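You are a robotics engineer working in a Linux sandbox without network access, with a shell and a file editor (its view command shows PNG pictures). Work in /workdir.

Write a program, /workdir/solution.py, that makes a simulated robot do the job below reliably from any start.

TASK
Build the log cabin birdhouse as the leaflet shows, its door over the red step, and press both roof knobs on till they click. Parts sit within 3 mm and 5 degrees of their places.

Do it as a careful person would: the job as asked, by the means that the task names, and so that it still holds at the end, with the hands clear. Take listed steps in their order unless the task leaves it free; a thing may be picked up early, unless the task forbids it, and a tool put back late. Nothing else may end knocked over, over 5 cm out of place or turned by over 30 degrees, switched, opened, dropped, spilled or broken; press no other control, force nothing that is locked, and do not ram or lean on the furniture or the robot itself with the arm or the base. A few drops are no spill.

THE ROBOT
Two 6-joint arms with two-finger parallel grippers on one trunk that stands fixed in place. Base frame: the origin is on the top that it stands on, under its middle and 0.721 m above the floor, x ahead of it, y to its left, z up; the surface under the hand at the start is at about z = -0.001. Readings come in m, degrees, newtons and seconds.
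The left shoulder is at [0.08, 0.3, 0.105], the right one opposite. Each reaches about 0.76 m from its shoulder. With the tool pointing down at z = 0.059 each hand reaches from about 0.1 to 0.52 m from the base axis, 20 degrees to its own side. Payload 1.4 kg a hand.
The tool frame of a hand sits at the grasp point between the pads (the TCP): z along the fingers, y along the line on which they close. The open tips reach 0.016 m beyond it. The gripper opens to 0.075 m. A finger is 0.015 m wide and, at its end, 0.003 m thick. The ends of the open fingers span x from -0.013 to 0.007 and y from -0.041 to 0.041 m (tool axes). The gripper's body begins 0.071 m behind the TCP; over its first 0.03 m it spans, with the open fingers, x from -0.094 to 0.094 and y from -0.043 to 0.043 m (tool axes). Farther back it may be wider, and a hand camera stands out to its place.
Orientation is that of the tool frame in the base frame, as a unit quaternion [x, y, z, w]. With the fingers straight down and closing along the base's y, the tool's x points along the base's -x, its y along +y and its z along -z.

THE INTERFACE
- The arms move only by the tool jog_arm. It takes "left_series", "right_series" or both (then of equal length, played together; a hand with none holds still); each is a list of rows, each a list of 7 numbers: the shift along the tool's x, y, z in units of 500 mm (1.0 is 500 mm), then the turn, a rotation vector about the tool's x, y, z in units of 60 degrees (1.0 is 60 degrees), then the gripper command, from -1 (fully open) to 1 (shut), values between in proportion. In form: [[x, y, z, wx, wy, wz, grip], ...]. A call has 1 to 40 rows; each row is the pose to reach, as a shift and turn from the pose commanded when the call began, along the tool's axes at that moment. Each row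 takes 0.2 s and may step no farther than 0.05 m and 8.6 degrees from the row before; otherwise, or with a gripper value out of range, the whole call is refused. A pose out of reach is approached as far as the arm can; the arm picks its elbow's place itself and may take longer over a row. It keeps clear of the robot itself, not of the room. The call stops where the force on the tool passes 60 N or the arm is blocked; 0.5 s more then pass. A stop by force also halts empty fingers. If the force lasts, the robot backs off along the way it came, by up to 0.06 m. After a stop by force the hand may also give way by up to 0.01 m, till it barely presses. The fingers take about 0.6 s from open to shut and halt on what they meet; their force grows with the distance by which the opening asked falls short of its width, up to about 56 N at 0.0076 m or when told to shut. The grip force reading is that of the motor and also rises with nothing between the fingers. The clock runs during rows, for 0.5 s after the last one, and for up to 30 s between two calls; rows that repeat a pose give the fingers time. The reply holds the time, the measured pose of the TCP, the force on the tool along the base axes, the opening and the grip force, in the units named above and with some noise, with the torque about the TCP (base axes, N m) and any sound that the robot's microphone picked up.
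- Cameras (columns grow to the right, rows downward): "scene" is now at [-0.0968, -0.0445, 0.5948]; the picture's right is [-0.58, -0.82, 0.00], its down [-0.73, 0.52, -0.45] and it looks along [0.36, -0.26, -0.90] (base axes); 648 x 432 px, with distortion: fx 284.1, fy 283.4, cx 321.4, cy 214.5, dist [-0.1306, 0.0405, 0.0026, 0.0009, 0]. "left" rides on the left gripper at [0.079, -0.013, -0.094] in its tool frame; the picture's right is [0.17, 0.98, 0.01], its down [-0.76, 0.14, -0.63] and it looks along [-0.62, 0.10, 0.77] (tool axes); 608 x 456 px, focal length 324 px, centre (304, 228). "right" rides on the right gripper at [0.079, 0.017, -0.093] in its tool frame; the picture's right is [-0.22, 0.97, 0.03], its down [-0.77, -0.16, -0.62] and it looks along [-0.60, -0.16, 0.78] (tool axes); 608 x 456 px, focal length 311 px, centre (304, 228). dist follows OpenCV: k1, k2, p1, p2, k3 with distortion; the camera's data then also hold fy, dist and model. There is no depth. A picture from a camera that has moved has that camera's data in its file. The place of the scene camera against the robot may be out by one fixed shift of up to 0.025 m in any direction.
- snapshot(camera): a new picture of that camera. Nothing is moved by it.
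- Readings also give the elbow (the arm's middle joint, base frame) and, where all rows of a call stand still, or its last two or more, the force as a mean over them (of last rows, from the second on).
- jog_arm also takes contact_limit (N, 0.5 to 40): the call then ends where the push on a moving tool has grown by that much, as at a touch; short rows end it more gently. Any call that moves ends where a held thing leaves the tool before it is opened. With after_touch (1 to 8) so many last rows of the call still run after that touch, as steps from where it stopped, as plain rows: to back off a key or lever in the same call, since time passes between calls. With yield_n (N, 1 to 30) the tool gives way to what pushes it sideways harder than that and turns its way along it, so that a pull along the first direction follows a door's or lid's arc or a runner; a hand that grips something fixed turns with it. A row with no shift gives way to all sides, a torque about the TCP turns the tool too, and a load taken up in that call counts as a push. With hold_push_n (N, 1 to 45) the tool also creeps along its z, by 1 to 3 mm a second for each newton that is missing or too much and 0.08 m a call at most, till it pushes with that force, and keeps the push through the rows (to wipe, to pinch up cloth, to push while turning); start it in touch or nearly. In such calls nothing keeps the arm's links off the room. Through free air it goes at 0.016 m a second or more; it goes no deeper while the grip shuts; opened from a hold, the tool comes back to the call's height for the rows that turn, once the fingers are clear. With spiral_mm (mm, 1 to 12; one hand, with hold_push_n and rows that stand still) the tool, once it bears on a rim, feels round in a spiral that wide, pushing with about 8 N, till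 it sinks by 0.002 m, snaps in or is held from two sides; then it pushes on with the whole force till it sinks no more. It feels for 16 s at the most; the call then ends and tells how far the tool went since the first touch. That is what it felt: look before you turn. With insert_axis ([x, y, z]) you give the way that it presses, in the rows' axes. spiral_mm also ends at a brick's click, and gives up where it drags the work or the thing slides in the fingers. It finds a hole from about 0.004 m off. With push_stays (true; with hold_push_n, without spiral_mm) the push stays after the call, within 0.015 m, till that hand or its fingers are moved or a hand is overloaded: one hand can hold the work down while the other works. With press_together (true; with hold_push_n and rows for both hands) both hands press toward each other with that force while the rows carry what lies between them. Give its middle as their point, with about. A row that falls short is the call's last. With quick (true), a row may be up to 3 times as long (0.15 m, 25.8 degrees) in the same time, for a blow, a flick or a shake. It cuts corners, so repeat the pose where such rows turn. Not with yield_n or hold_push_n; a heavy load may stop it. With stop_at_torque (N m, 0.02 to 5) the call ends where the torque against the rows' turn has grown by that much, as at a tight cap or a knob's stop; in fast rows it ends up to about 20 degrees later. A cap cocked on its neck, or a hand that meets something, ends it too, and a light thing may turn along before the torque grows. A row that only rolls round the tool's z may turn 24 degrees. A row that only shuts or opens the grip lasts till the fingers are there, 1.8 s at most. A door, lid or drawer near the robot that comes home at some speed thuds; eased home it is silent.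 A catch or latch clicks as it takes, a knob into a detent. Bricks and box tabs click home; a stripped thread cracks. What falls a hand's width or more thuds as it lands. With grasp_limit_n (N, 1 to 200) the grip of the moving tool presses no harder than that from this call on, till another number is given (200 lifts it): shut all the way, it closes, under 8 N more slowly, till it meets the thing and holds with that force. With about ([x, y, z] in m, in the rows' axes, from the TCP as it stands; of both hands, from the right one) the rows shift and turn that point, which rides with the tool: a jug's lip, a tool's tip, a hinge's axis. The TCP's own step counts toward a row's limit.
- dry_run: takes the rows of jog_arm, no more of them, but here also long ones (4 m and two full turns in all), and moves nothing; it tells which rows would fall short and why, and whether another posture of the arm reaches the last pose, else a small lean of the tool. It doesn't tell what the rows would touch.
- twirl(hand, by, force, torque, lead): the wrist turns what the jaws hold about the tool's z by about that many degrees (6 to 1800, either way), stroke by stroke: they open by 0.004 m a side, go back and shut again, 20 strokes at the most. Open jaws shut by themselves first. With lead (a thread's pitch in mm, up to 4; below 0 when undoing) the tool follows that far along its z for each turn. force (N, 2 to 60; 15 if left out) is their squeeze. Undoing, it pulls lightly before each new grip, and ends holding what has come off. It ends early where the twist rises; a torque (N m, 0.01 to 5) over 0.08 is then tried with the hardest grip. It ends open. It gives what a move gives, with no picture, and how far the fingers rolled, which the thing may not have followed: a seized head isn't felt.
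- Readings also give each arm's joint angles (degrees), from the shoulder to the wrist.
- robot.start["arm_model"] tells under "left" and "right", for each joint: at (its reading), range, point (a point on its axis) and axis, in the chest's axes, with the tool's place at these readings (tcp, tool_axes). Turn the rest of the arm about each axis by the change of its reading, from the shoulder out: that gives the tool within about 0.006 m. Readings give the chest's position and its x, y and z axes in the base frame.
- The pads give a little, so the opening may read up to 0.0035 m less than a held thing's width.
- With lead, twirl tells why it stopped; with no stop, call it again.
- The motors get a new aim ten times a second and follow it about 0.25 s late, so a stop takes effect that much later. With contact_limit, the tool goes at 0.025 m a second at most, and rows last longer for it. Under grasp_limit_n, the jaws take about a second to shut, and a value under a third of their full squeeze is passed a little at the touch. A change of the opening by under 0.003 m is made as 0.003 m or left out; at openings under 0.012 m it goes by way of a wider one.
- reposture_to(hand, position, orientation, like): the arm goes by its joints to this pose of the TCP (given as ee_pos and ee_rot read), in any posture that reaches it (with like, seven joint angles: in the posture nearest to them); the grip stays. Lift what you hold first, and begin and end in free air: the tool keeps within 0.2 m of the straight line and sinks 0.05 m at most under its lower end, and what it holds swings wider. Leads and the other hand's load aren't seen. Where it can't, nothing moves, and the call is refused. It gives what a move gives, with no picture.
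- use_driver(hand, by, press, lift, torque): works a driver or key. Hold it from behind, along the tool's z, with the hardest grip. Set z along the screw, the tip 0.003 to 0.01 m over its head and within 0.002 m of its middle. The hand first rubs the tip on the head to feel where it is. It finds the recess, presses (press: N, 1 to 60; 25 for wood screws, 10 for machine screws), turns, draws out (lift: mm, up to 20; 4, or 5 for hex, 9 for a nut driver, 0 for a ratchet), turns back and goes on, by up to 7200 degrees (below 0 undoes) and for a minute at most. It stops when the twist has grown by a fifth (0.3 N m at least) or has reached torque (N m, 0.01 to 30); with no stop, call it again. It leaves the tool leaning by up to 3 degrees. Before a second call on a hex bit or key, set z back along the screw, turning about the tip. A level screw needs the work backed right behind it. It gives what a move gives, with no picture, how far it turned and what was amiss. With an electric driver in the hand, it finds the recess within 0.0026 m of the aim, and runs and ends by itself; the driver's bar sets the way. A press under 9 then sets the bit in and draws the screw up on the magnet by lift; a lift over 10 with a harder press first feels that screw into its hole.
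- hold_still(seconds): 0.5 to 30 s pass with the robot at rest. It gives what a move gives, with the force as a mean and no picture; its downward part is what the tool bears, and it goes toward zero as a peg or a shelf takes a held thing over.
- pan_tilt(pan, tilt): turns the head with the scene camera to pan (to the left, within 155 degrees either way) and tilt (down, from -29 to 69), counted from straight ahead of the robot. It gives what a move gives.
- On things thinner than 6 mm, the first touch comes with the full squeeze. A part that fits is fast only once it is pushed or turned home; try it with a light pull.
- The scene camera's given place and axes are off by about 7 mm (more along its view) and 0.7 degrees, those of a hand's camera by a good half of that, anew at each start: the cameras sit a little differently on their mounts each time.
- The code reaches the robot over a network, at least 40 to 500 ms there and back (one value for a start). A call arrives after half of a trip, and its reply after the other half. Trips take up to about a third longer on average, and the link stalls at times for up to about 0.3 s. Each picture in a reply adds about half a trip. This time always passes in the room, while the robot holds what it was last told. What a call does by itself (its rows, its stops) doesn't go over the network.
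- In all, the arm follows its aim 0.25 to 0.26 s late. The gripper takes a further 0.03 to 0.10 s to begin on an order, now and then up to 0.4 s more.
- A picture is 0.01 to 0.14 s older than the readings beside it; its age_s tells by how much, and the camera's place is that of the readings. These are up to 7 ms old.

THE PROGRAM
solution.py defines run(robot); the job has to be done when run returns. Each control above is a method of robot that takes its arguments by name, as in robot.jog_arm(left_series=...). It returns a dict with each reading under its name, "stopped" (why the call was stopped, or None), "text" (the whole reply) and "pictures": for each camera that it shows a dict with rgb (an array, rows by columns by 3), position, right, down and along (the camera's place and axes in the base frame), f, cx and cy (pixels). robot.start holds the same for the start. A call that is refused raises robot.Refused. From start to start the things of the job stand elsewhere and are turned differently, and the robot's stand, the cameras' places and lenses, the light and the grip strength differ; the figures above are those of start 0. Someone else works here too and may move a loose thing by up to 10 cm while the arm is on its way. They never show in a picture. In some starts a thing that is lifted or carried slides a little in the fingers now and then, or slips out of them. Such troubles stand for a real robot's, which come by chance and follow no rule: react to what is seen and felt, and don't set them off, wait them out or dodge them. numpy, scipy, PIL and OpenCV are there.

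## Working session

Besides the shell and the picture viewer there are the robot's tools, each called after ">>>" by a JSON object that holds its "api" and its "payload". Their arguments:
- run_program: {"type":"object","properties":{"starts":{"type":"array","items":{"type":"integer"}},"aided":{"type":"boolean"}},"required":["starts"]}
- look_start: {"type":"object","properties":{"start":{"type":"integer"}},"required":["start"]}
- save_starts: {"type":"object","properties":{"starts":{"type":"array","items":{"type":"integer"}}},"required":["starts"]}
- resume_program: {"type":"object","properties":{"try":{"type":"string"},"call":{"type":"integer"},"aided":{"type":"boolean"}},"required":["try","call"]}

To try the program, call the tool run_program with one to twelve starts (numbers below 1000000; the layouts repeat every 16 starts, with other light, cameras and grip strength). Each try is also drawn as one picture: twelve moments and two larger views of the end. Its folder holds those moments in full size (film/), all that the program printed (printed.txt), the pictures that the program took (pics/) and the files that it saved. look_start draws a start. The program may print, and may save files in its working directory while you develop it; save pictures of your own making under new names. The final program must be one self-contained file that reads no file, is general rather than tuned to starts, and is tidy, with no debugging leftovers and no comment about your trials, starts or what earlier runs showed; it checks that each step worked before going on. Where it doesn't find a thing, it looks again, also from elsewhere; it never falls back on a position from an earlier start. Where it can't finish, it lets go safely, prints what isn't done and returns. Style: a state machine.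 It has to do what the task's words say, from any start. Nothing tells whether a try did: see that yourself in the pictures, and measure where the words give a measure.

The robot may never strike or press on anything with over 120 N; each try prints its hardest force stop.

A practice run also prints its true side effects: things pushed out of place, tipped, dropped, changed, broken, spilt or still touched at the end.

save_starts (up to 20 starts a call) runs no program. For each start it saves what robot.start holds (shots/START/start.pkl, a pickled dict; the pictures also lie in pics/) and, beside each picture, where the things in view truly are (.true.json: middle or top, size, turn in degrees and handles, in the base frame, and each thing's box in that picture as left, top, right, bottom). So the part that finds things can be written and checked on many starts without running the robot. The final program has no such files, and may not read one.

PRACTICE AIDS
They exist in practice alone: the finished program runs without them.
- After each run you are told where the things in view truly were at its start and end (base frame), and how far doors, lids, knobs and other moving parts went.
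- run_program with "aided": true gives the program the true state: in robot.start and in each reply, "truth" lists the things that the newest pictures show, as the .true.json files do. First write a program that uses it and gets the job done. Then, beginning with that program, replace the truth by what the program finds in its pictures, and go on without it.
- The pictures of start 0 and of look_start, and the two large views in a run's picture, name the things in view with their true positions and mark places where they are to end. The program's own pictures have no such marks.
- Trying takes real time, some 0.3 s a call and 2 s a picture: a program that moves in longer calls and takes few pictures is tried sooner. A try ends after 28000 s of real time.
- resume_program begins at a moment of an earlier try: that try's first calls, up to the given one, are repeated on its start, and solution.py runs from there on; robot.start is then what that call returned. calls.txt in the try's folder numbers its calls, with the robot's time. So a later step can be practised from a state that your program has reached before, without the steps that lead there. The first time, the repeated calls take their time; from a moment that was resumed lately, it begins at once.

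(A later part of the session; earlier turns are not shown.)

```bash
cd /workdir && wc -l m/*.py solution.py && cat build.py && cat m/z_dev.py
```

```text
   127 m/a_math.py
   248 m/b_shapes.py
   217 m/c_vision.py
   194 m/d_map.py
    63 m/d_plan.py
   310 m/e_arm.py
    96 m/f_find.py
   170 m/g_bench.py
   141 m/h_plans.py
   485 m/i_task.py
    86 m/z_dev.py
  2137 solution.py
  4274 total
import glob,sys,re,pickle,base64
final='final' in sys.argv
src=''
for f in sorted(glob.glob('/workdir/m/[a-y]_*.py')): src+=open(f).read()
if final: src=''.join(l for l in src.splitlines(True) if not l.rstrip().endswith('#dev'))
else:
    src+=open('/workdir/m/z_dev.py').read()
    for a in sys.argv[1:]:
        if '=' in a: src+=a+'\n'
        if '@' in a:   # runs/NNN_startK@call
            d,c=a.split('@');ck=pickle.load(open(f'/workdir/runs/{d}/ck.pkl','rb'));c=max(k for k in ck if k<=int(c));print('resume at call',c)
            pickle.dump((c,ck[c]),open('/workdir/resume.pkl','wb'))
            src+="import base64\nRESUME=(%d,base64.b64decode(%r))\n"%(c,base64.b64encode(ck[c]))
open('/workdir/solution.py','w').write(src);compile(src,'solution.py','exec');print(len(src.splitlines()),'lines',len(src)//1000,'kB')


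# dev
import pickle, time, io, os, zlib
U = np.r_[[1000] * 3, [57.2958] * 3]
np.set_printoptions(precision=1, suppress=True, linewidth=200)
TRACE, LINES, T0, CALLS, PICS, CK = [], [], time.time(), [0], [], {}
LIMIT, RESUME, TRUTH, TRUTHS, TFLOOR = 99, None, [], [], []
def dev_truth(b, acc=None):
    if not TRUTH: return
    for _, _, tr in TRUTHS[-6:]:
        for t in (tr['things'] if isinstance(tr, dict) else tr):
            if 'floor' in t['name']: TFLOOR[:] = [shift(t['centre'][0], t['centre'][1], t['foot_top_z'][0]) @ turn(Z, t['yaw']) @ shift(y=0.016)]
    out = {} if acc is None else acc
    for t in (TRUTH[0]['things'] if isinstance(TRUTH[0], dict) else TRUTH[0]) if TFLOOR else ():
        p = transform(inverse(TFLOOR[0]), np.array(t['centre']))
        for s in b.slots:
            n = s.nominal[:3, 3] + [0, 0, s.kind.height / 2 - s.kind.rest]
            if s.part and s.kind.name in t['name'] and 'tray' not in t['name'] and ('knob' in t['name']) == (s.kind is KNOB) and np.abs(p - n).max() < 0.009:
                out[s.name] = ((p - n) * 1000).round(1).tolist() + ['WRONG'] * (s.kind is GABLE and ('door' in t['name']) != s.door)
    dbg('   TRUTH', {k: out[k] for k in [s.name for s in b.slots if s.name in out][-3:]})
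    return out
def dbg(*a, level=1):
    LINES.append(' '.join(str(x) for x in a))
def name_of(b):
    if not hasattr(b, 'kind'): return 'body'
    return b.kind.name + '@%d,%d' % tuple(b.position()[:2] * 1000)
def trace_fit(view, body, shape, pose, cov, fit, screens):
    ch = to_twist(inverse(pose) @ fit.pose) * U
    dbg('     fit', getattr(view, 'no', '?'), name_of(body), 'n=%d sc=%.2f m=%.2f' % (fit.count, fit.score, fit.match), ch, 'sd', np.sqrt(np.diag(cov)) * U)
    o0 = Outline(view.picture, shape, pose, screens)
    TRACE.append(dict(no=getattr(view, 'no', None), name=name_of(body), prior=o0.pixels.astype(np.float16), pose=fit.pose, cam=view.camera.pose(), score=fit.score,
                      px=view.picture.project(transform(fit.pose, fit.outline.points)).astype(np.float32), w=fit.weights.astype(np.float16) if fit.count else np.zeros(len(fit.outline))))
_vi = View.__init__
def _view_init(self, data, *a, **k):
    _vi(self, data, *a, **k); self.no = len(PICS)
    PICS.append(dict({k: v for k, v in data.items() if k != 'rgb'}, png=cv2.imencode('.jpg', data['rgb'][:, :, ::-1], [cv2.IMWRITE_JPEG_QUALITY, 97, cv2.IMWRITE_JPEG_SAMPLING_FACTOR, cv2.IMWRITE_JPEG_SAMPLING_FACTOR_444])[1], cam=self.camera.pose()))
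View.__init__ = _view_init
class Counted:
    def __init__(self, robot): self.__dict__['r'] = robot
    def __getattr__(self, n):
        f = getattr(self.r, n)
        if n in ('start', 'Refused'): return f
        def g(**k):
            CALLS[0] += 1; r = f(**k)
            if n == 'snapshot' and 'truth' in r: TRUTH[:] = [r['truth']]; TRUTHS.append((CALLS[0], len(PICS), r['truth']))
            for l in r.get('text', '').splitlines():
                if n != 'snapshot' and not l.startswith(('t:', 'left_', 'right_', 'chest', 'head pan', 'right joints', 'left joints', 'every row')): dbg('   SAID', l[:300], [k for k in r if 'sound' in k or 'hear' in k])
            return r
        return g
def _named(robot):
    d = {k: v for k, v in globals().items() if isinstance(v, (type, Kind, World))}; d['robot'] = robot
    return {k: v for k, v in d.items() if not isinstance(v, type) or v.__module__ == Kind.__module__}
def dev_save(b, state):
    ids = {id(v): k for k, v in _named(b.robot).items()}; f = io.BytesIO(); p = pickle.Pickler(f)
    p.persistent_id = lambda o: ids.get(id(o)); keep = [(a.hands, a.reply) for a in b.bench.arms]
    for a in b.bench.arms: a.hands, a.reply = {}, {'t': a.reply['t'], 'text': a.reply['text']}
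    p.dump((b.__dict__, state.__name__))
    for a, k in zip(b.bench.arms, keep): a.hands, a.reply = k
    return zlib.compress(f.getvalue(), 1)
def dev_load(b, blob):
    u = pickle.Unpickler(io.BytesIO(zlib.decompress(blob))); u.persistent_load = _named(b.robot).get
    d, name = u.load(); b.__dict__.update(d); return getattr(b, name)
def dev_resume(b, state):
    if RESUME is None: return state
    CALLS[0] = RESUME[0]; return dev_load(b, RESUME[1])
def dev_hook(b, state):
    if state and state.__name__ in ('choose', 'seat', 'recover', 'press'): CK[CALLS[0]] = dev_save(b, state)
    return None if len(b.bench.mounted) >= LIMIT else state
def run(robot):
    b = Builder.__new__(Builder)
    try:
        robot = Counted(robot)
        if RESUME is None: b.__init__(robot)
        else: b.robot = robot
        b.run()
    except Exception:
        import traceback; traceback.print_exc(); dbg(traceback.format_exc())
    try:
        if 'truth' in robot.start and b.bench.house:
            acc = {}; b.bench.overview(-35, 60); dev_truth(b, acc)
            print('final', len(acc), 'worst', max(np.abs(v[:3]).max() for v in acc.values()), {k: v for k, v in acc.items() if 'log' not in k})
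    except Exception as e: print('eval', repr(e))
    for a in b.bench.arms: dbg(a.side, 'model', a.belief[a.model][:9].round(2).tolist(), 'cam', a.belief[a.camera] * U, 'lag', a.lag.round(2).tolist())
    print('placed', sum(s.part is not None for s in b.slots), 'pictures', len(PICS), 'real %.0f cpu %.0f' % (time.time() - T0, time.process_time()), 'sim', max(a.reply['t'] for a in b.bench.arms))
    open('dbg.txt', 'w').write('\n'.join(LINES)); pickle.dump((PICS, TRACE), open('trace.pkl', 'wb')); pickle.dump(CK, open('ck.pkl', 'wb')); pickle.dump(TRUTHS, open('truth.pkl', 'wb'))
```

```bash
cd /workdir && cat m/i_task.py
```

```text
# ---------------------------------------------------------------------------- state machine

SEATED = spread([0.6, 0.6, 0.25], [1.0, 0.2, 0.4])
GRIPPED = spread([1.2, 0.4, 1.2], [1.5, 1.0, 0.5])
PATIENCE = 8


class Builder:
    """Each state is a method that does one step, checks it and returns the next state."""

    def __init__(self, robot):
        self.robot, self.bench = robot, Bench(robot)
        self.slots, self.spots, self.plan, self.yaw = leaflet_steps(), [], None, 0
        self.working, self.setbacks, self.setbacks_in_hand = set(self.bench.arms), 0, 0

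    def run(self):
        state = self.overlook
        state = dev_resume(self, state)  #dev
        while state:
            dbg('==', state.__name__, self.slot.name if self.slot else '', 't=%.0f' % max(a.reply['t'] for a in self.bench.arms), 'call', CALLS[0])  #dev
            try:
                state = state()
            except (Setback, self.robot.Refused) as setback:
                print(f"{state.__name__}: {setback}")
                dbg('!! SETBACK', setback)  #dev
                self.setbacks += 1
                state = self.recover if self.setbacks <= PATIENCE else self.finish
            state = dev_hook(self, state)  #dev

    # The house

    @property
    def slot(self):
        """The next empty slot."""
        return next((slot for slot in self.slots if slot.part is None), None)

    def target(self):
        """Where the next part belongs, given where the parts below it are."""
        slot = self.slot
        points = np.array([transform(support.part.local() @ inverse(support.nominal), point) if support else point
                           for support, point in zip(slot.supports, transform(slot.nominal, slot.kind.seats))])
        along = points[-1] - points[0]
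        rotation = turn(Z, np.degrees(np.arctan2(along[1], along[0])))
        return self.bench.house.pose() @ shift(*points.mean(0)) @ rotation @ shift(*-slot.kind.seats.mean(0))

    def measure_seat(self, view):
        """Measures the house and the parts that carry the next one."""
        fit = self.bench.measure_house(view)
        for support in filter(None, self.slot.supports):
            view.measure(support.part, PEG if self.slot.kind is KNOB else None)
        return fit

    # Getting about

    def use(self, arm):
        """Gets the other arm out of the way."""
        for other in self.working - {arm}:
            self.park(other)
        self.working = {arm}

    def park(self, arm):
        if not any(self.station(arm, azimuth, 0.25, 0.22) for azimuth in (-55, -80, -30)):
            raise Setback("an arm can't get out of the way")

    def station(self, arm, azimuth, radius, height):
        """Goes to a place over the table, given as seen from the arm's shoulder; False if it can't."""
        pose = shift(*SHOULDER[arm.side][:2], height) @ turn(Z, MIRROR[arm.side] * azimuth) @ shift(radius) @ TOOL_DOWN
        return arm.reach([arm.leaning(pose, margin=3)], self.bench.relief())

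    def viewpoint(self, arm, point, aside=0, distance=0.25, azimuth=None):
        """Looks at a point from that azimuth, or from so far aside of the arm's own, as nearly as can be."""
        self.use(arm)
        if azimuth is None:
            x, y, _ = -arm.outward(point)
            azimuth = np.degrees(np.arctan2(y, x)) + aside
        aim = transform(arm.camera.local(), np.array([0, -0.28, 0.96]))
        aims = [arm.camera.local()[:3, 3] + (aim - arm.camera.local()[:3, 3]) * (distance + more) for more in (0, 0.05)]
        poses = (arm.leaning(shift(*point) @ turn(Z, azimuth + off) @ turn(X, 180) @ shift(*-aim), point, margin=3)
                 for off in (0, 20, -20, 40, -40, 70, -70, 100, -100, 140, -140) for aim in aims)
        return self.bench.look(arm) if arm.reach(poses, self.bench.relief()) else None

    def standing_off(self, arm, pose, height, aside=(0, 0, 0)):
        """Looks from above a working pose, set back so that the camera sees all of the work."""
        poses = (arm.leaning(shift(*aside) @ shift(z=height + extra) @ pose @ shift(back))
                 for extra in (0, 0.015, 0.035, 0.06) for back in (0.02, 0))
        if not arm.reach(poses, self.bench.relief()):
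            raise Setback("there is no clear way")
        return self.bench.look(arm)

    def examine(self, view, sure=0.5):
        if view:
            self.bench.register(view)
            self.bench.discover(view, sure)

    def sweep(self, arm, azimuths, radius, kinds):
        """Looks over the table from these stations, and closer wherever a missing thing may be."""
        bench = self.bench
        for azimuth in azimuths:
            if bench.missing(kinds):
                self.use(arm)
                if arm.opening > 0.01:
                    arm.set_fingers(0.002)
                if self.station(arm, azimuth, radius, 0.19) or self.station(arm, azimuth, radius, 0.24):
                    self.examine(bench.look(arm))

    def follow_hints(self, kinds, most=8):
        for _ in range(most):
            point = self.bench.next_hint(kinds)
            if point is None:
                return
            dbg('   hint', point * 1000)  #dev
            left = point[1] > 0 and norm(point[:2] - SHOULDER["right"][:2]) > 0.5 - 0.2 * (point[0] < 0.12)
            arm = self.bench.left if left else self.bench.right
            if left:
                self.calibrate_left()
            if arm.opening > 0.01:
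                arm.set_fingers(0.002)
            self.examine(self.viewpoint(arm, point), 0.44)

    def calibrate_left(self):
        """Before its first work, the left arm learns its errors from what the right one has found."""
        arm = self.bench.left
        if not arm.calibrated:
            self.use(arm)
            for azimuth in (50, 75, 25):
                if self.station(arm, azimuth, 0.25, 0.19):
                    self.examine(self.bench.look(arm))
            arm.calibrated = True

    # States that look round

    def overlook(self):
        """The scene camera's first look, with the right arm to one side and then to the other."""
        bench = self.bench
        for arm in bench.arms:
            fingers = Body(bench.belief, arm, np.eye(4), spread(0.2, 0.1))
            view = View(self.robot.start["pictures"][arm.side], arm.camera, [])
            view.measure(fingers, hand_shape(arm.opening, FINGER), [], spread(0.4, 0.8), 0.012)
            arm.set_fingers(0.002)
        self.use(bench.right)
        for azimuth, pan, tilt in ((50, -72, 69), (-70, -12, 66)):
            self.station(bench.right, azimuth, 0.25, 0.19)
            self.examine(bench.overview(pan, tilt))
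        return self.calibrate

    def calibrate(self):
        """Looks at the floor from three sides, which tells the right arm's errors."""
        bench, seen = self.bench, 0
        for aside, distance in ((0, 0.27), (70, 0.24), (-70, 0.24), (35, 0.27), (-35, 0.27)):
            if bench.house is None:
                self.follow_hints([FLOOR], 3)
                self.sweep(bench.right, (-25, 0, 25, -50, 50), 0.18, [FLOOR])
            if bench.house is None:
                raise Setback("the floor can't be found")
            view = self.viewpoint(bench.right, bench.house.position(), aside, distance)
            if view and bench.measure_house(view):
                seen += 1
            elif view:
                bench.forget(bench.house)
                bench.discover(view)
            if seen == 3:
                return self.survey
        raise Setback("the floor can't be measured")

    def survey(self):
        bench = self.bench
        self.sweep(bench.right, (-22, -48, -74, -100), 0.23, [ROOF, LONG_LOG])
        self.follow_hints([ROOF, LONG_LOG])
        self.sweep(bench.right, (5, 32, 58), 0.23, PARTS)
        self.follow_hints(PARTS)
        if not bench.missing([ROOF, GABLE]):
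            bench.ground = 0
        return self.choose

    def search(self):
        """Looks everywhere for a part of the kind that is needed next."""
        bench, kinds = self.bench, [self.slot.kind]
        self.follow_hints(kinds)
        for azimuth, pan, tilt in ((-70, -12, 66), (50, -72, 69)):
            if bench.missing(kinds) and kinds[0] not in LOGS:
                self.use(bench.right)
                self.station(bench.right, azimuth, 0.25, 0.24)
                self.examine(bench.overview(pan, tilt))
                self.follow_hints(kinds)
        for radius in (0.2, 0.3):
            self.sweep(bench.right, range(70, -120, -24), radius, kinds)
            self.follow_hints(kinds)
            if bench.missing(kinds):
                self.calibrate_left()
                self.sweep(bench.left, range(95, -10, -24), radius, kinds)
                self.follow_hints(kinds)
        if bench.missing(kinds):
            raise Setback(f"a {kinds[0].name} can't be found")
        return self.choose

    def find_door(self):
        """Looks at the gables' faces till it is plain which one has the door."""
        for side, gable in itertools.product((90, -90), self.bench.loose(GABLE)):
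            if self.door_gable() is None:
                point = gable.position() + [0, 0, 0.03]
                x, y, _ = -self.bench.right.outward(point)
                azimuths = sorted((heading(gable.pose()) + side, heading(gable.pose()) - side),
                                  key=lambda azimuth: -side * (x * np.cos(np.radians(azimuth)) + y * np.sin(np.radians(azimuth))))
                self.examine(self.viewpoint(self.bench.right, point, distance=0.22, azimuth=azimuths[0]))
        if self.door_gable() is None:
            raise Setback("the door can't be made out")
        return self.choose

    def door_gable(self):
        gables = self.bench.loose(GABLE)
        marks = [np.median(gable.door_marks) if gable.door_marks else 0.5 for gable in gables]
        return gables[np.argmax(marks)] if max(marks, default=0) > 0.6 and np.ptp(marks + [0.5]) > 0.15 else None

    # States that build

    def choose(self):
        bench, slot = self.bench, self.slot
        if bench.right.clicks < sum(part.kind is KNOB for part in bench.mounted):
            return self.press
        if slot is None:
            return self.finish
        parts = bench.loose(slot.kind)
        if not parts or slot.kind is GABLE and bench.missing([GABLE]):
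            return self.search
        if slot.door:
            if self.door_gable() is None:
                return self.find_door
            parts = [self.door_gable()]
        self.plan = plan = best_plan(bench, parts, self.target(), self.spots)
        if plan is None:
            raise Setback(f"no {slot.kind.name} can be reached")
        dbg('   plan', plan.arm.side, name_of(plan.part), round(plan.cost, 2), plan.yaw, plan.grasp[:3, 3] * 1000, round(180 - lean(plan.grasp)), plan.spot is not None and plan.spot[:3, 3] * 1000)  #dev
        if plan.arm is bench.left and not plan.arm.calibrated:
            self.calibrate_left()
            return self.choose
        return self.approach

    def approach(self):
        """Goes over the part and makes sure of it and of its neighbours."""
        bench, arm, part = self.bench, self.plan.arm, self.plan.part
        self.use(arm)
        arm.set_fingers(part.kind.width + CLEARANCE)
        view = self.standing_off(arm, self.plan.pick_pose(), part.kind.standoff)
        if not view.measure(part):
            bench.forget(part)
            self.follow_hints([part.kind], 1)
            return self.choose
        bench.register(view, part)
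        return self.grasp

    def grasp(self):
        arm, part = self.plan.arm, self.plan.part
        kind, goal = part.kind, self.plan.pick_pose()
        above = kind.height - kind.rest - kind.tips + 0.003 if kind is not GABLE else 0.026
        if not arm.permits(arm.line(goal)) or not arm.fits(goal, self.bench.relief(part), arm.opening - 0.003, 0):
            raise Setback(f"there is no room to take the {kind.name} that way")
        arm.move(arm.leaning(shift(z=above + 0.009) @ goal))
        arm.move(shift(z=above) @ goal)
        arm.settle(shift(z=above) @ goal, 0.0015)
        arm.move(goal, 0.008)
        arm.settle(goal, 0.0007 if kind is KNOB else 0.001, tries=3)
        dbg('   at pick', to_twist(inverse(goal) @ arm.pose()) * U)  #dev
        lying, tool = part.pose() @ turn(Z, self.plan.yaw), arm.pose()
        arm.set_fingers(0)
        dbg('   width', arm.opening)  #dev
        if not arm.grips(kind):
            raise Setback(f"the fingers missed the {kind.name}")
        slack = to_twist(self.plan.grasp @ inverse(tool) @ lying) * [1, 0, 1, 0, 1, 0]
        part.attach(arm, inverse(self.plan.grasp) @ from_twist(slack), GRIPPED)
        arm.held, self.setbacks_in_hand = part, 0
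        self.spots.append(lying @ shift(z=-kind.rest))
        arm.move(arm.leaning(shift(z=0.03) @ arm.pose()))
        return self.carry

    def place(self):
        """Where the part in hand is to go."""
        return (self.target() if self.plan.spot is None else self.plan.spot) @ turn(Z, self.yaw)

    def tool_over(self, height):
        part = self.plan.part
        return tool_over(self.plan.arm, part.kind, self.place(), inverse(part.local()), height)

    def measure_held(self, view):
        part = self.plan.part
        part.loosen(spread([1.5, 0, 1.5], [0, 1.5, 0]))
        if not view.measure(part):
            part.loosen(spread([6, 0.3, 4], [3, 9, 1]))
            if not view.measure(part):
                raise Setback(f"the {part.kind.name} has shifted in the hand")

    def carry(self):
        bench, arm, part = self.bench, self.plan.arm, self.plan.part
        self.yaw = 0
        ways = ways_down(arm, part.kind, self.place(), inverse(part.local()), bench.relief(), 1)
        if not ways:
            raise Setback(f"the {part.kind.name} can't be set down as it is held")
        self.yaw = min(ways)[1]
        to_house = self.plan.spot is None
        inward = (bench.house.position() - self.place()[:3, 3]) * [1, 1, 0] * to_house * (part.kind is not KNOB)
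        view = self.standing_off(arm, self.tool_over(0), max(0.04, part.kind.travel + 0.03), inward * 0.6)
        self.measure_held(view)
        if not to_house:
            bench.register(view)
            return self.set_down
        if not self.measure_seat(view) and part.kind is not ROOF:
            raise Setback("the house isn't where it was")
        return self.seat

    def set_down(self):
        """Lays the part on a free spot."""
        arm, part = self.plan.arm, self.plan.part
        arm.move(self.tool_over(0.012))
        arm.settle(self.tool_over(0.012), 0.001, tries=3)
        arm.move(self.tool_over(-0.002), 0.004, free=False)
        part.attach(WORLD, self.place(), spread([2, 2, 1], [0.5, 0.5, 1.5]))
        part.failures = []
        arm.let_go()
        arm.rise(part.kind.standoff)
        self.bench.register(self.bench.look(arm))
        return self.choose

    def misfit(self):
        """Where the seats of the part in hand are against their places, in the slot's axes."""
        seats = self.slot.kind.seats
        return transform(inverse(self.place()) @ self.plan.part.pose(), seats) - seats

    def line_up(self):
        """Brings the part to just over its seat, by the hand camera."""
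        arm, part = self.plan.arm, self.plan.part
        travel = part.kind.travel
        arm.move(self.tool_over(travel + 0.007))
        view = self.bench.look(arm)
        dbg('   before look', self.misfit().ravel() * 1000)  #dev
        self.measure_held(view)
        self.measure_seat(view)
        dbg('   after look', self.misfit().ravel() * 1000)  #dev
        hover = self.tool_over(travel + 0.003)
        arm.move(hover)
        arm.settle(hover, 0.0004, transform(part.local(), part.kind.seats))
        dbg('   hover', self.misfit().ravel() * 1000, arm.force)  #dev

    def seen_seated(self):
        """Whether the camera shows the part in hand to be down in its seat."""
        arm, part = self.plan.arm, self.plan.part
        arm.belief.loosen(arm.drift, spread(1.5, 0.5))
        part.loosen(spread([0.3, 0.1, 0.5], [0.5, 0.7, 0.2]))
        self.bench.house.loosen(spread([0.5, 0.5, 0], [0, 0, 0.3]))
        view = self.bench.look(arm)
        view.measure(part)
        self.measure_seat(view)
        dbg('   SEEN', self.misfit().ravel() * 1000)  #dev
        return self.misfit()[:, 2].max() < (0.004 if part.kind is KNOB else 0.0025)

    def seat(self):
        arm, part = self.plan.arm, self.plan.part
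        travel = part.kind.travel
        arm.move(arm.leaning(self.tool_over(travel + 0.016)))
        for _ in range(3):
            self.line_up()
            for height in ramp(travel, -0.003, 0.0095):
                arm.move(self.tool_over(height), 0.003, free=False)
                dbg('   pressed', round(height * 1000), self.misfit().ravel() * 1000, arm.force)  #dev
                if self.misfit()[:, 2].mean() > height + 0.005:
                    break
            if self.seen_seated():
                return self.release
            arm.move(arm.leaning(self.tool_over(travel + 0.012)))
            arm.belief.reset(arm.drift, arm.DRIFT_SIGMAS)
        raise Setback(f"the {part.kind.name} doesn't go in")

    def release(self):
        bench, arm, part, slot = self.bench, self.plan.arm, self.plan.part, self.slot
        tool = self.tool_over(0)
        arm.move(self.tool_over(-0.0005), free=False)
        part.attach(bench.house, slot.nominal, spread([1.5, 1.5, 2], [3, 1.5, 1]))
        arm.let_go()
        arm.belief.reset(arm.drift, arm.DRIFT_SIGMAS)
        bench.house.loosen(spread([0.5, 0.5, 0], [0, 0, 0.3]))
        arm.rise(part.kind.standoff - 0.01, tool)
        inward = (bench.house.position() - part.position()) * [1, 1, 0]
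        view = self.standing_off(arm, tool, part.kind.standoff, inward * 0.6 * (part.kind is not KNOB))
        self.measure_seat(view)
        if not view.measure(part):
            raise Setback(f"the {part.kind.name} isn't in its place")
        error = transform(inverse(self.target()) @ part.pose(), slot.kind.seats) - slot.kind.seats
        dbg('   PLACED', error.ravel() * 1000, 'vs nominal', to_twist(inverse(slot.nominal) @ part.local()) * U)  #dev
        if np.abs(error).max() > (0.004 if part.kind is KNOB else 0.0028):
            raise Setback(f"the {part.kind.name} isn't seated")
        part.attach(bench.house, slot.nominal, SEATED)
        view.measure(part)
        if part.kind is ROOF:
            for support in slot.supports:
                support.part.loosen(spread(0.3, [0.7, 0, 0]))
        slot.part, self.setbacks = part, 0
        dev_truth(self)  #dev
        return self.choose

    def press(self):
        """Pushes a knob home with the tips of the shut fingers, harder step by step, till it clicks."""
        bench, arm = self.bench, self.bench.right
        knobs = [slot.part for slot in self.slots if slot.part and slot.kind is KNOB]
        knob = knobs[(-1 - self.setbacks // 2) % len(knobs)]
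        self.use(arm)
        arm.set_fingers(0)
        view = self.standing_off(arm, pressing_pose(arm, knob), 0.02)
        knob.loosen(spread(0.6, 0))
        bench.measure_house(view)
        if not view.measure(knob):
            raise Setback("a knob isn't on its peg")
        pose = pressing_pose(arm, knob)
        arm.move(shift(z=0.008) @ pose)
        arm.move(shift(z=0.004) @ pose)
        arm.settle(shift(z=0.004) @ pose, 0.0006, FINGERTIP[None])
        arm.move(shift(z=-0.001) @ pose, 0.003, free=False)
        touch, clicks = arm.pose(), arm.clicks
        dbg('   touch', (transform(touch, FINGERTIP) - transform(pose, FINGERTIP)) * 1000, arm.force, 'lean', 180 - lean(pose), 'lead', arm.lead)  #dev
        for force in (6, 14, 22, 28, 33, 38, 43, 47, 51):
            arm.push(touch, FINGERTIP, force)
            dbg('   pushed', force, (transform(arm.pose(), FINGERTIP) - transform(touch, FINGERTIP)) * 1000, arm.force, 'q', arm.q)  #dev
            if arm.clicks > clicks:
                break
        self.bench.look(arm)  #dev
        for less in ramp(force, 0, 14):
            arm.push(touch, FINGERTIP, less)
            dbg('   eased', round(less), (transform(arm.pose(), FINGERTIP) - transform(touch, FINGERTIP)) * 1000, arm.force)  #dev
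        arm.rise(0.02, touch)
        bench.house.loosen(spread([0.5, 0.5, 0], [0, 0, 0.3]))
        if arm.clicks <= clicks:
            raise Setback("a knob didn't click")
        self.setbacks = 0
        return self.choose

    # States for when things go wrong, and the last one

    def recover(self):
        """Backs the hand off and finds out where the part has got to."""
        bench = self.bench
        for arm in self.working:
            if arm.held and not arm.grips(arm.held.kind):
                bench.forget(arm.held)
                arm.held = None
            if arm.held is None and arm.grip == 1 and arm.opening > 0.003:
                arm.set_fingers(arm.opening + 0.01)
            arm.rise(0.03)
        if self.plan is None or self.plan.part not in bench.things:
            return self.choose if bench.house else self.calibrate
        arm, part = self.plan.arm, self.plan.part
        if arm.held:
            self.setbacks_in_hand += 1
            return self.carry if self.setbacks_in_hand < 2 else self.put_back
        if part.parent is WORLD:
            part.failures.append((arm.side, self.plan.pick_pose()))
        elif not any(slot.part is part for slot in self.slots):
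            part.attach(WORLD, part.pose(), spread(3, 4))
        return self.choose

    def put_back(self):
        """Finds a free spot for the part in hand, so that it can be taken anew."""
        arm, part, relief = self.plan.arm, self.plan.part, self.bench.relief()
        for grasp in (inverse(part.local()), self.plan.grasp):
            for place in free_places(part.kind, self.spots[::-1], relief):
                if ways_down(arm, part.kind, place, grasp, relief):
                    part.attach(arm, inverse(grasp), GRIPPED)
                    self.plan.spot = place
                    return self.carry
        raise Setback(f"there is nowhere to put the {part.kind.name}")

    def finish(self):
        """Lays down what is still in hand, gets the hands clear and tells what isn't done."""
        for arm in self.working:
            try:
                if arm.held:
                    arm.lay_down(self.bench.relief())
                self.park(arm)
            except (Setback, self.robot.Refused) as setback:
                print(f"finish: {setback}")
        left = [slot.name for slot in self.slots if slot.part is None]
        left += ["pressing the knobs home"] * (self.bench.right.clicks < KNOB.count)
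        print("Not done: " + ", ".join(left) if left else "The birdhouse is built and both knobs have clicked.")


def run(robot):
    Builder(robot).run()
```

```bash
cd /workdir && cat m/e_arm.py m/h_plans.py
```

```text
# ------------------------------------------------------------------------------------- arms

class Setback(Exception):
    """A step didn't go as planned."""


def ramp(start, end, step):
    """Evenly spaced values after start up to end, no more than step apart."""
    count = max(1, int(np.ceil(np.max(np.abs(end - start) / step))))
    return [start + (end - start) * (i + 1) / count for i in range(count)]


class Arm:
    """One arm: where its tool truly is, and how to get it elsewhere.

    The true pose differs from the motors' by joint offsets, sag and gearing, which the belief
    estimates, and by a small rest (drift) that is forgotten as the arm moves on.
    """

    MODEL_SIGMAS = np.r_[[2.0] * 6, [0.2] * 3, [0.004] * 6]
    DRIFT_SIGMAS = spread(0.7, 0.25)
    MIDDLE = np.array([0, 25, 90, 65, 90, 0])
    STIFFNESS = np.array([80, 80, 80, 10, 10, 10])
    FULL_OPENING = 0.075

    def __init__(self, robot, side, base):
        self.robot, self.side, self.base, self.belief = robot, side, base, base.belief
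        self.model, self.drift = (side, "model"), (side, "drift")
        self.belief.reset(self.model, self.MODEL_SIGMAS)
        self.belief.reset(self.drift, self.DRIFT_SIGMAS)
        self.q, self.held, self.grip, self.clicks = None, None, -1.0, 0
        self.read(robot.start)
        self.mount = inverse(forward(side, self.q)) @ camera_pose(robot.start["pictures"][side])
        self.camera = Body(self.belief, self, self.mount, spread(3.5, 0.45))
        self.command, self.lead, self.lag = None, np.zeros(6), np.full((2, 6), 0.35)
        self.half_view = (robot.start["pictures"][side]["cy"] - 13) / robot.start["pictures"][side]["f"]
        self.hands, self.calibrated = {}, False

    # Readings and the model

    def read(self, reply):
        self.reply, self.opening = reply, reply[self.side + "_grip_width"]
        self.force = np.array(reply[self.side + "_force"])
        heard = str(reply.get("heard"))
        self.clicks = max(0, self.clicks + heard.count("snap") + heard.count("click") - heard.count("pop"))
        rotation = Rotation.from_quat(reply[self.side + "_ee_rot"]).as_matrix()
        q = solve_joints(self.side, frame(rotation, reply[self.side + "_ee_pos"]))
        self.update(np.delete(reply[self.side + "_joint angles"], 2) if q is None else q)

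    def update(self, q):
        if self.q is not None:
            self.belief.fade(self.drift, self.DRIFT_SIGMAS, np.exp(-(norm(q - self.q) + 0.1) / 60))
        self.q, self.torques = q, gravity_torques(self.side, q)

    def joint_errors(self, q, torques):
        model = self.belief[self.model]
        return model[:6] + np.r_[0, model[6:9] * torques, 0, 0] + model[9:] * (q - self.MIDDLE)

    def pose_at(self, q, torques=None):
        errors = self.joint_errors(q, gravity_torques(self.side, q) if torques is None else torques)
        return self.base.pose() @ forward(self.side, q + errors) @ from_twist(self.belief[self.drift])

    def pose(self):
        return self.pose_at(self.q, self.torques)

    def keys(self):
        return [self.model, self.drift] + self.base.keys()

    def angles_for(self, pose, margin=1.2):
        """Motor angles that bring the tool to a pose, or None if they pass a limit."""
        q = solve_joints(self.side, inverse(self.base.pose()) @ pose @ inverse(from_twist(self.belief[self.drift])))
        if q is None or q[2] < 24 or q[3] > JOINT_HIGH[3] + 8:
            return None
        rough = q - self.belief[self.model][:6]
        q = q - self.joint_errors(rough, gravity_torques(self.side, rough))
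        return q if (q > JOINT_LOW + margin).all() and (q < JOINT_HIGH - margin).all() else None

    def bearing(self, q, point, force):
        """The aim with which the joints, standing at q, push a point of the tool straight down."""
        heights = np.array([transform(self.pose_at(q + step), point)[2] for step in 0.01 * np.eye(7, 6)])
        levers = (heights[6] - heights[:6]) / np.radians(0.01)
        return q + np.degrees(force * levers / self.STIFFNESS)

    def outward(self, position):
        offset = np.r_[position[:2] - SHOULDER[self.side][:2], 0]
        return offset / norm(offset)

    def leaning(self, pose, pivot=None, most=45, axis=None, margin=1.2):
        """The pose with the tool leant outward just enough to be reached, or None."""
        pivot = pose[:3, 3] if pivot is None else pivot
        best = np.cross(self.outward(pivot), [0, 0, 1])
        axis = best if axis is None else axis * np.sign(axis @ best)
        for degrees in np.r_[np.arange(0, min(most, 12), 0.5), np.arange(min(most, 12), most + 0.1, 1.5)]:
            leant = shift(*pivot) @ from_twist(np.r_[0, 0, 0, axis * np.radians(degrees)]) @ shift(*-pivot) @ pose
            if self.angles_for(leant, margin) is not None:
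                return leant
        return None

    # Planning

    def hand(self, opening):
        """Clouds of the finger ends and of the rest of the hand, and the hand's outline for vision."""
        opening = round(opening * 500) / 500
        if opening not in self.hands:
            cloud = hand_shape(opening, FINGER).cloud(0.004)
            bulk = hand_shape(opening, FINGER).cloud(0.008)
            camera = camera_shape(self.mount[:3, 3]).cloud(0.008)
            self.hands[opening] = (cloud[cloud[:, 2] > -0.02], np.vstack([bulk[bulk[:, 2] < -0.02], camera]),
                                   hand_shape(max(opening - 0.003, 0), WIDE_FINGER))
        return self.hands[opening]

    def fits(self, pose, relief, opening, margin=0.002, load=None):
        """Whether the hand, and a load (a cloud in the tool's frame), keep clear at that pose."""
        tips, bulk, _ = self.hand(opening)
        if load is not None:
            tips = np.vstack([tips, load])
        tips, bulk = transform(pose, tips), transform(pose, bulk)
        return (relief.gap(tips, margin) > margin - 0.002 and relief.gap(bulk, margin + 0.004) > margin + 0.002
                and pole_distance(tips) > 0.045 and pole_distance(bulk) > 0.052)

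    def links_fit(self, q, relief):
        joints = [transform(self.base.pose(), f[:3, 3]) for f in link_frames(self.side, q)[:4]]
        points = np.vstack([np.linspace(a, b, 8) for a, b in zip(joints, joints[1:])])
        outer = points[norm(points[:, :2] - SHOULDER[self.side][:2]) > 0.13]
        return relief.gap(outer, 0.04) > 0.05 and pole_distance(points) > 0.07

    def climb(self, pose, height):
        """Joint angles on the way straight up to a height, leaning and drawing in as needed."""
        path = []
        for z in ramp(pose[2, 3], height, 0.015) if height > pose[2, 3] else []:
            for _ in range(8):
                leant = self.leaning(shift(z=z - pose[2, 3]) @ pose)
                if leant is not None:
                    break
                pose = shift(*-0.01 * self.outward(pose[:3, 3])) @ pose
            else:
                return None
            path.append(self.angles_for(leant))
        return path

    def route(self, goal, relief):
        """A clear path to a pose: up, across and down, as low as can be; None if there is none."""
        start, end = self.pose(), self.angles_for(goal)
        load = transform(self.held.local(), self.held.kind.shape.cloud(0.005)) if self.held else None

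        def clear(path, margin):
            return all(self.fits(self.pose_at(q), relief, self.opening, margin, load)
                       and self.links_fit(q, relief) for q in path)

        if end is None or not clear([end], 0.002):
            return None
        for height in (0, 0.1, 0.13, 0.16, 0.19, 0.22, 0.25, 0.28, 0.32):
            up, down = self.climb(start, height), self.climb(goal, height)
            if up is None or down is None:
                break
            down = down[::-1] + [end]
            across = ramp(([self.q] + up)[-1], down[0], np.array([1.5, 1.5, 2, 3, 3, 5]))
            margin = 0.014 if len(across) > 10 or height else 0.008
            if clear(across, margin) and clear(down, 0.002) and self.permits(up + across + down[1:]):
                return up + across + down[1:]
        return None

    # Moving

    def call(self, name, **arguments):
        reply = getattr(self.robot, name)(**arguments)
        self.read(reply)
        return reply

    def anchor(self):
        """Makes the commanded pose a known one: the one where the tool is."""
        self.command = forward(self.side, np.clip(self.q, JOINT_LOW + 0.5, JOINT_HIGH - 0.5))
        self.call("reposture_to", hand=self.side, position=self.command[:3, 3].tolist(),
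                  orientation=Rotation.from_matrix(self.command[:3, :3]).as_quat().tolist())
        self.lead = solve_joints(self.side, self.command) - self.q

    def series(self, poses):
        """The rows for commanded poses, which are given in the motors' frame."""
        if self.command is None:
            self.anchor()
        twists = [to_twist(inverse(self.command) @ pose) / spread(500, 60) for pose in poses]
        return {self.side + "_series": [twist.tolist() + [self.grip] for twist in twists]}

    def permits(self, path):
        """Whether the robot would follow joint angles without meeting itself."""
        poses = [forward(self.side, q) for q in path[::-1 - len(path) // 16]][::-1]
        return "meet" not in self.robot.dry_run(**self.series(poses))["text"]

    def grips(self, kind):
        return abs(self.opening + 0.001 - kind.width) < 0.0025

    def jog(self, poses):
        for first in range(0, len(poses), 40):
            stopped = self.call("jog_arm", **self.series(poses[first:first + 40]))["stopped"]
            self.command = None if stopped else poses[first:first + 40][-1]
            if stopped:
                raise Setback(stopped)
            if self.held and not self.grips(self.held.kind):
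                raise Setback(f"the {self.held.kind.name} has left the fingers")

    def follow(self, path, pace=0.035, free=True):
        """Follows joint angles, aiming ahead of them by the joints' friction."""
        if self.command is None:
            self.anchor()
        aims, last, ways = [], self.q, np.zeros(6, int)
        for q in path:
            moving = np.abs(q - last) > 0.04
            ways[moving] = np.sign(q - last)[moving]
            last = np.where(moving, q, last)
            self.lead = np.where(moving, ways * self.lag[(ways > 0).astype(int), range(6)], self.lead)
            aims.append(np.clip(last + self.lead, JOINT_LOW + 0.2, JOINT_HIGH - 0.2))
        self.jog(self.rows_along(aims, pace))
        if free:
            self.lead = aims[-1] - self.q
            if np.abs(self.lead).max() > 4:
                dbg('   SHORT', self.lead)  #dev
                self.command = None
                raise Setback("the arm fell short")
            for joint in np.flatnonzero(ways):
                way = int(ways[joint] > 0)
                self.lag[way, joint] += 0.7 * (np.clip(self.lead[joint] * ways[joint], -1.5, 2.2) - self.lag[way, joint])

    def rows_along(self, aims, pace):
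        """Commanded poses along joint angles, at most pace (m) apart and easing in and out."""
        aims = np.array([solve_joints(self.side, self.command), *aims])
        poses = [forward(self.side, q) for q in aims]
        steps = np.array([to_twist(inverse(a) @ b) for a, b in zip(poses, poses[1:])])
        lengths = np.maximum(norm(steps[:, :3]) / pace, np.degrees(norm(steps[:, 3:])) / (190 * pace))
        way = np.r_[0, np.cumsum(lengths + 1e-9)]
        count = int(way[-1]) + (3 if way[-1] > 1 else 1)
        speeds = np.minimum(1, np.minimum(np.arange(count) + 1, count - np.arange(count)) / 2)
        marks = np.cumsum(speeds) / speeds.sum() * way[-1]
        return [forward(self.side, [np.interp(mark, way, joint) for joint in aims.T]) for mark in marks]

    def line(self, goal):
        """Joint angles along the straight way to a pose."""
        if goal is None:
            raise Setback("a pose is out of reach")
        start = self.pose()
        twist = to_twist(inverse(start) @ goal)
        path = [self.angles_for(start @ from_twist(step), 0.3) for step in ramp(np.zeros(6), twist, spread(6, 2))]
        if path[-1] is None:
            raise Setback("a pose is out of reach")
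        return [q for q in path if q is not None]

    def move(self, goal, pace=0.012, free=True):
        self.follow(self.line(goal), pace, free)

    def rise(self, height, pose=None):
        """Goes straight up from a pose, or from where the tool is."""
        pose = self.pose() if pose is None else pose
        path = self.climb(pose, pose[2, 3] + height)
        if path:
            self.follow(path, 0.012)

    def reach(self, goals, relief):
        """Travels to the first of the poses to which there is a clear way; False if there is none."""
        for goal in goals:
            path = None if goal is None else self.route(goal, relief)
            if path:
                self.follow(path, 0.03 if self.held else 0.04)
                return True
        return False

    def settle(self, goal, tolerance, points=np.zeros((1, 3)), tries=8):
        """Corrects the joints till points of the tool lie within tolerance of their places, seen from above."""
        for attempt in range(tries):
            miss = transform(self.pose(), points) - transform(goal, points)
            dbg('     settle', miss.ravel() * 1000, self.lead, level=2)  #dev
            if (np.abs(miss * [1, 1, 0.3]) < tolerance * (1 + attempt / tries)).all():
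                return
            wanted = self.line(goal)[-1]
            off = np.abs(wanted - self.q) > np.degrees(tolerance / np.array([0.6, 0.6, 0.5, 0.5, 0.35, 0.12]))
            self.follow([np.where(off, wanted, self.q)])

    def push(self, touch, point, force):
        """Bears straight down with a point of the tool, which met the work at the pose touch."""
        sunk = (transform(touch, point) - transform(self.pose(), point))[2]
        q = self.angles_for(shift(z=-sunk) @ touch, -5)
        if q is None or sunk > 0.016:
            self.command = None
            raise Setback("the fingers slid off")
        aim = np.clip(self.bearing(q, point, force) + self.lead, JOINT_LOW + 0.2, JOINT_HIGH - 0.2)
        rows = self.rows_along([aim], 0.005)
        self.jog(rows + rows[-1:])

    def set_fingers(self, opening):
        if self.command is None:
            self.anchor()
        self.grip = float(1 - 2 * opening / self.FULL_OPENING)
        self.jog([self.command] * 3)

    def let_go(self):
        width, self.held = self.held.kind.width, None
        self.set_fingers(width + 0.01)

    def lay_down(self, relief):
        """Lowers the part in hand onto whatever is under it, and lets go."""
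        self.move(shift(z=-relief.gap(self.held.cloud(0.005), 0)) @ self.pose(), 0.005, free=False)
        self.held.attach(WORLD, self.held.pose(), spread(3, 3))
        self.let_go()

    def look(self, bodies):
        data = self.robot.snapshot(camera=self.side)["pictures"][self.side]
        q = solve_joints(self.side, camera_pose(data) @ inverse(self.mount))
        if q is not None:
            self.update(q)
        return View(data, self.camera, bodies, self.hand(self.opening)[2])


# --------------------------------------------------------------------------------- planning

FINGER_END = FINGER.hulls[0].points
FINGERTIP = np.array([0.004, 0, 0.0158])
CLEARANCE = 0.013
PITCHES = (0, 3.5, -3.5, 7, -7, 14, -14, 21, -21, 28, -28)


def grasp_pose(kind, offset, pitch, tilt=0):
    """The tool in the frame of a part: offset along it toward the camera, pitched, and tilted about it."""
    tool = turn(X, 180) @ turn(Y, pitch)
    middle = transform(tool, np.array([-0.002, 0, 0.009]))
    level = kind.tips + 0.00022 * abs(tilt) - transform(tool, FINGER_END)[:, 2].min()
    return turn(X, tilt) @ shift(offset - middle[0], 0, level) @ tool


def grasps(kind, arm, tilts=(0,)):
    """Grasps with their costs; upright ones that let the camera see the near seat are best."""
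    options = []
    for (rank, offset), pitch, tilt in itertools.product(enumerate(kind.offsets), PITCHES, tilts):
        grasp = grasp_pose(kind, offset, pitch, tilt)
        corner = transform(inverse(grasp @ arm.camera.local()), kind.seats[-1] * [1, 1, 0] + [0.012, 0, 0.008])
        unseen = kind is not KNOB and corner[1] / corner[2] < -arm.half_view
        options.append(((abs(pitch) + abs(tilt)) / 10 + rank / 3 + unseen, grasp))
    return options


def pressing_pose(arm, knob):
    """The shut fingers on a knob, leant so that the wrist has room to give way under the push."""
    x, y, _ = arm.outward(knob.position())
    top = shift(*knob.position()) @ shift(z=KNOB.height) @ turn(Z, np.degrees(np.arctan2(y, x))) @ TOOL_DOWN
    choices = []
    for pitch in range(6, 33, 2):
        pose = top @ turn(Y, -pitch) @ shift(*-FINGERTIP)
        q, above = arm.angles_for(pose), arm.angles_for(shift(z=0.008) @ pose, 2)
        if q is not None and above is not None:
            choices.append((max(arm.bearing(q, FINGERTIP, 45)[3], 85) + pitch / 20, pitch, pose))
    if not choices:
        raise Setback("a knob is out of reach")
    return min(choices)[2]


def yaws(kind):
    """The turns of a part that make no difference."""
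    return range(0, 360, kind.period or 15)


def tool_over(arm, kind, place, grasp, height):
    """The tool that holds a part so high over its place; a roof may tilt about the pegs for it."""
    tool = shift(z=height) @ place @ grasp
    if kind is not ROOF:
        return tool
    pivot = transform(place, kind.seats.mean(0)) - [0, 0, np.clip(kind.travel - height, 0, 0.022) / 2]
    leant = arm.leaning(tool, pivot, 4 + 300 * max(height, 0), place[:3, 0])
    return tool if leant is None else leant


def awkwardness(arm, low, high, relief, opening, margin=2.5):
    """The cost of coming down from one tool pose to another; None if the arm can't."""
    angles = [arm.angles_for(pose, margin) for pose in (low, high)]
    if any(q is None for q in angles) or not all(arm.fits(pose, relief, opening) for pose in (low, high)):
        return None
    if not arm.links_fit(angles[0], relief):
        return None
    _, _, elbow, _, _, roll = angles[0]
    return abs(roll) / 200 + max(0, 45 - elbow) / 20 + max(0, elbow - 125) / 15


def ways_down(arm, kind, place, grasp, relief, margin=2.5):
    """Costs and turns with which an arm can set a part down at a place."""
    ways = []
    for yaw in yaws(kind):
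        low, high = (tool_over(arm, kind, place @ turn(Z, yaw), grasp, z) for z in (0, kind.travel + 0.008))
        cost = awkwardness(arm, low, high, relief, kind.width + 0.01, 1 if kind is ROOF else margin)
        if cost is not None:
            ways.append((cost + lean(inverse(place @ turn(Z, yaw) @ grasp) @ high) / 5, yaw))
    return ways


class Plan:
    """Which arm takes which part with what grasp, and the spot that it goes to, if not to the house."""

    def __init__(self, cost, arm, part, yaw, grasp, spot=None):
        self.cost, self.arm, self.part, self.yaw, self.grasp, self.spot = cost, arm, part, yaw, grasp, spot

    def pick_pose(self):
        return self.part.pose() @ turn(Z, self.yaw) @ self.grasp


def ways_up(arm, part, pose, options, relief):
    """Plans to pick a part that lies at a pose, with one of these costs and grasps."""
    plans = []
    for (cost, grasp), yaw in itertools.product(options, yaws(part.kind)):
        low = pose @ turn(Z, yaw) @ grasp
        extra = awkwardness(arm, low, shift(z=0.03) @ low, relief, part.kind.width + CLEARANCE)
        if extra is not None:
            extra += sum(2 * np.exp(-norm(to_twist(inverse(failed) @ low) / spread(20, 30)) ** 2) + 0.5
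                         for side, failed in part.failures if side == arm.side)
            plans.append(Plan(cost + extra, arm, part, yaw, grasp))
    return plans


def fitting_grasps(arm, kind, place, relief):
    """The costs and grasps with which an arm can set a part down at a place."""
    ways = [(cost, grasp, ways_down(arm, kind, place, grasp, relief)) for cost, grasp in grasps(kind, arm)]
    return [(cost + min(down)[0], grasp) for cost, grasp, down in ways if down]


def cheapest(plans):
    return min(plans, key=lambda plan: plan.cost, default=None)


def best_plan(bench, parts, target, spots):
    """The easiest way to get one of the parts to the target, if need be by way of a free spot."""
    kind, right, relief = parts[0].kind, bench.right, bench.relief()
    options = fitting_grasps(right, kind, target, relief)
    reliefs = {part: bench.relief(part) for part in parts}
    plans = [plan for part in parts for plan in ways_up(right, part, part.pose(), options, reliefs[part])]
    if plans and cheapest(plans).cost < 4:
        return cheapest(plans)
    tilts = (0, 14, -14) if kind in LOGS else (0,)
    picks = [plan for arm in bench.arms for part in parts
             for plan in ways_up(arm, part, part.pose(), grasps(kind, arm, tilts), reliefs[part])]
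    picks.sort(key=lambda plan: plan.cost)
    for place in free_places(kind, spots, relief):
        onward = cheapest(ways_up(right, Thing(Belief(), kind, place, np.zeros(6)), place, options, relief))
        for pick in picks if onward else ():
            down = ways_down(pick.arm, kind, place, pick.grasp, relief)
            if down:
                cost = (pick.cost + min(down)[0] + onward.cost) / 2 + 3
                plans.append(Plan(cost, pick.arm, pick.part, pick.yaw, pick.grasp, place))
                break
    return cheapest(plans)


def free_places(kind, spots, relief):
    """The poses of a part on those of the spots that have room for it."""
    places = [spot @ shift(z=kind.rest) for spot in spots]
    return [place for place in places if relief.gap(transform(place, kind.shape.cloud(0.005)), 0.004) > -0.004]
```

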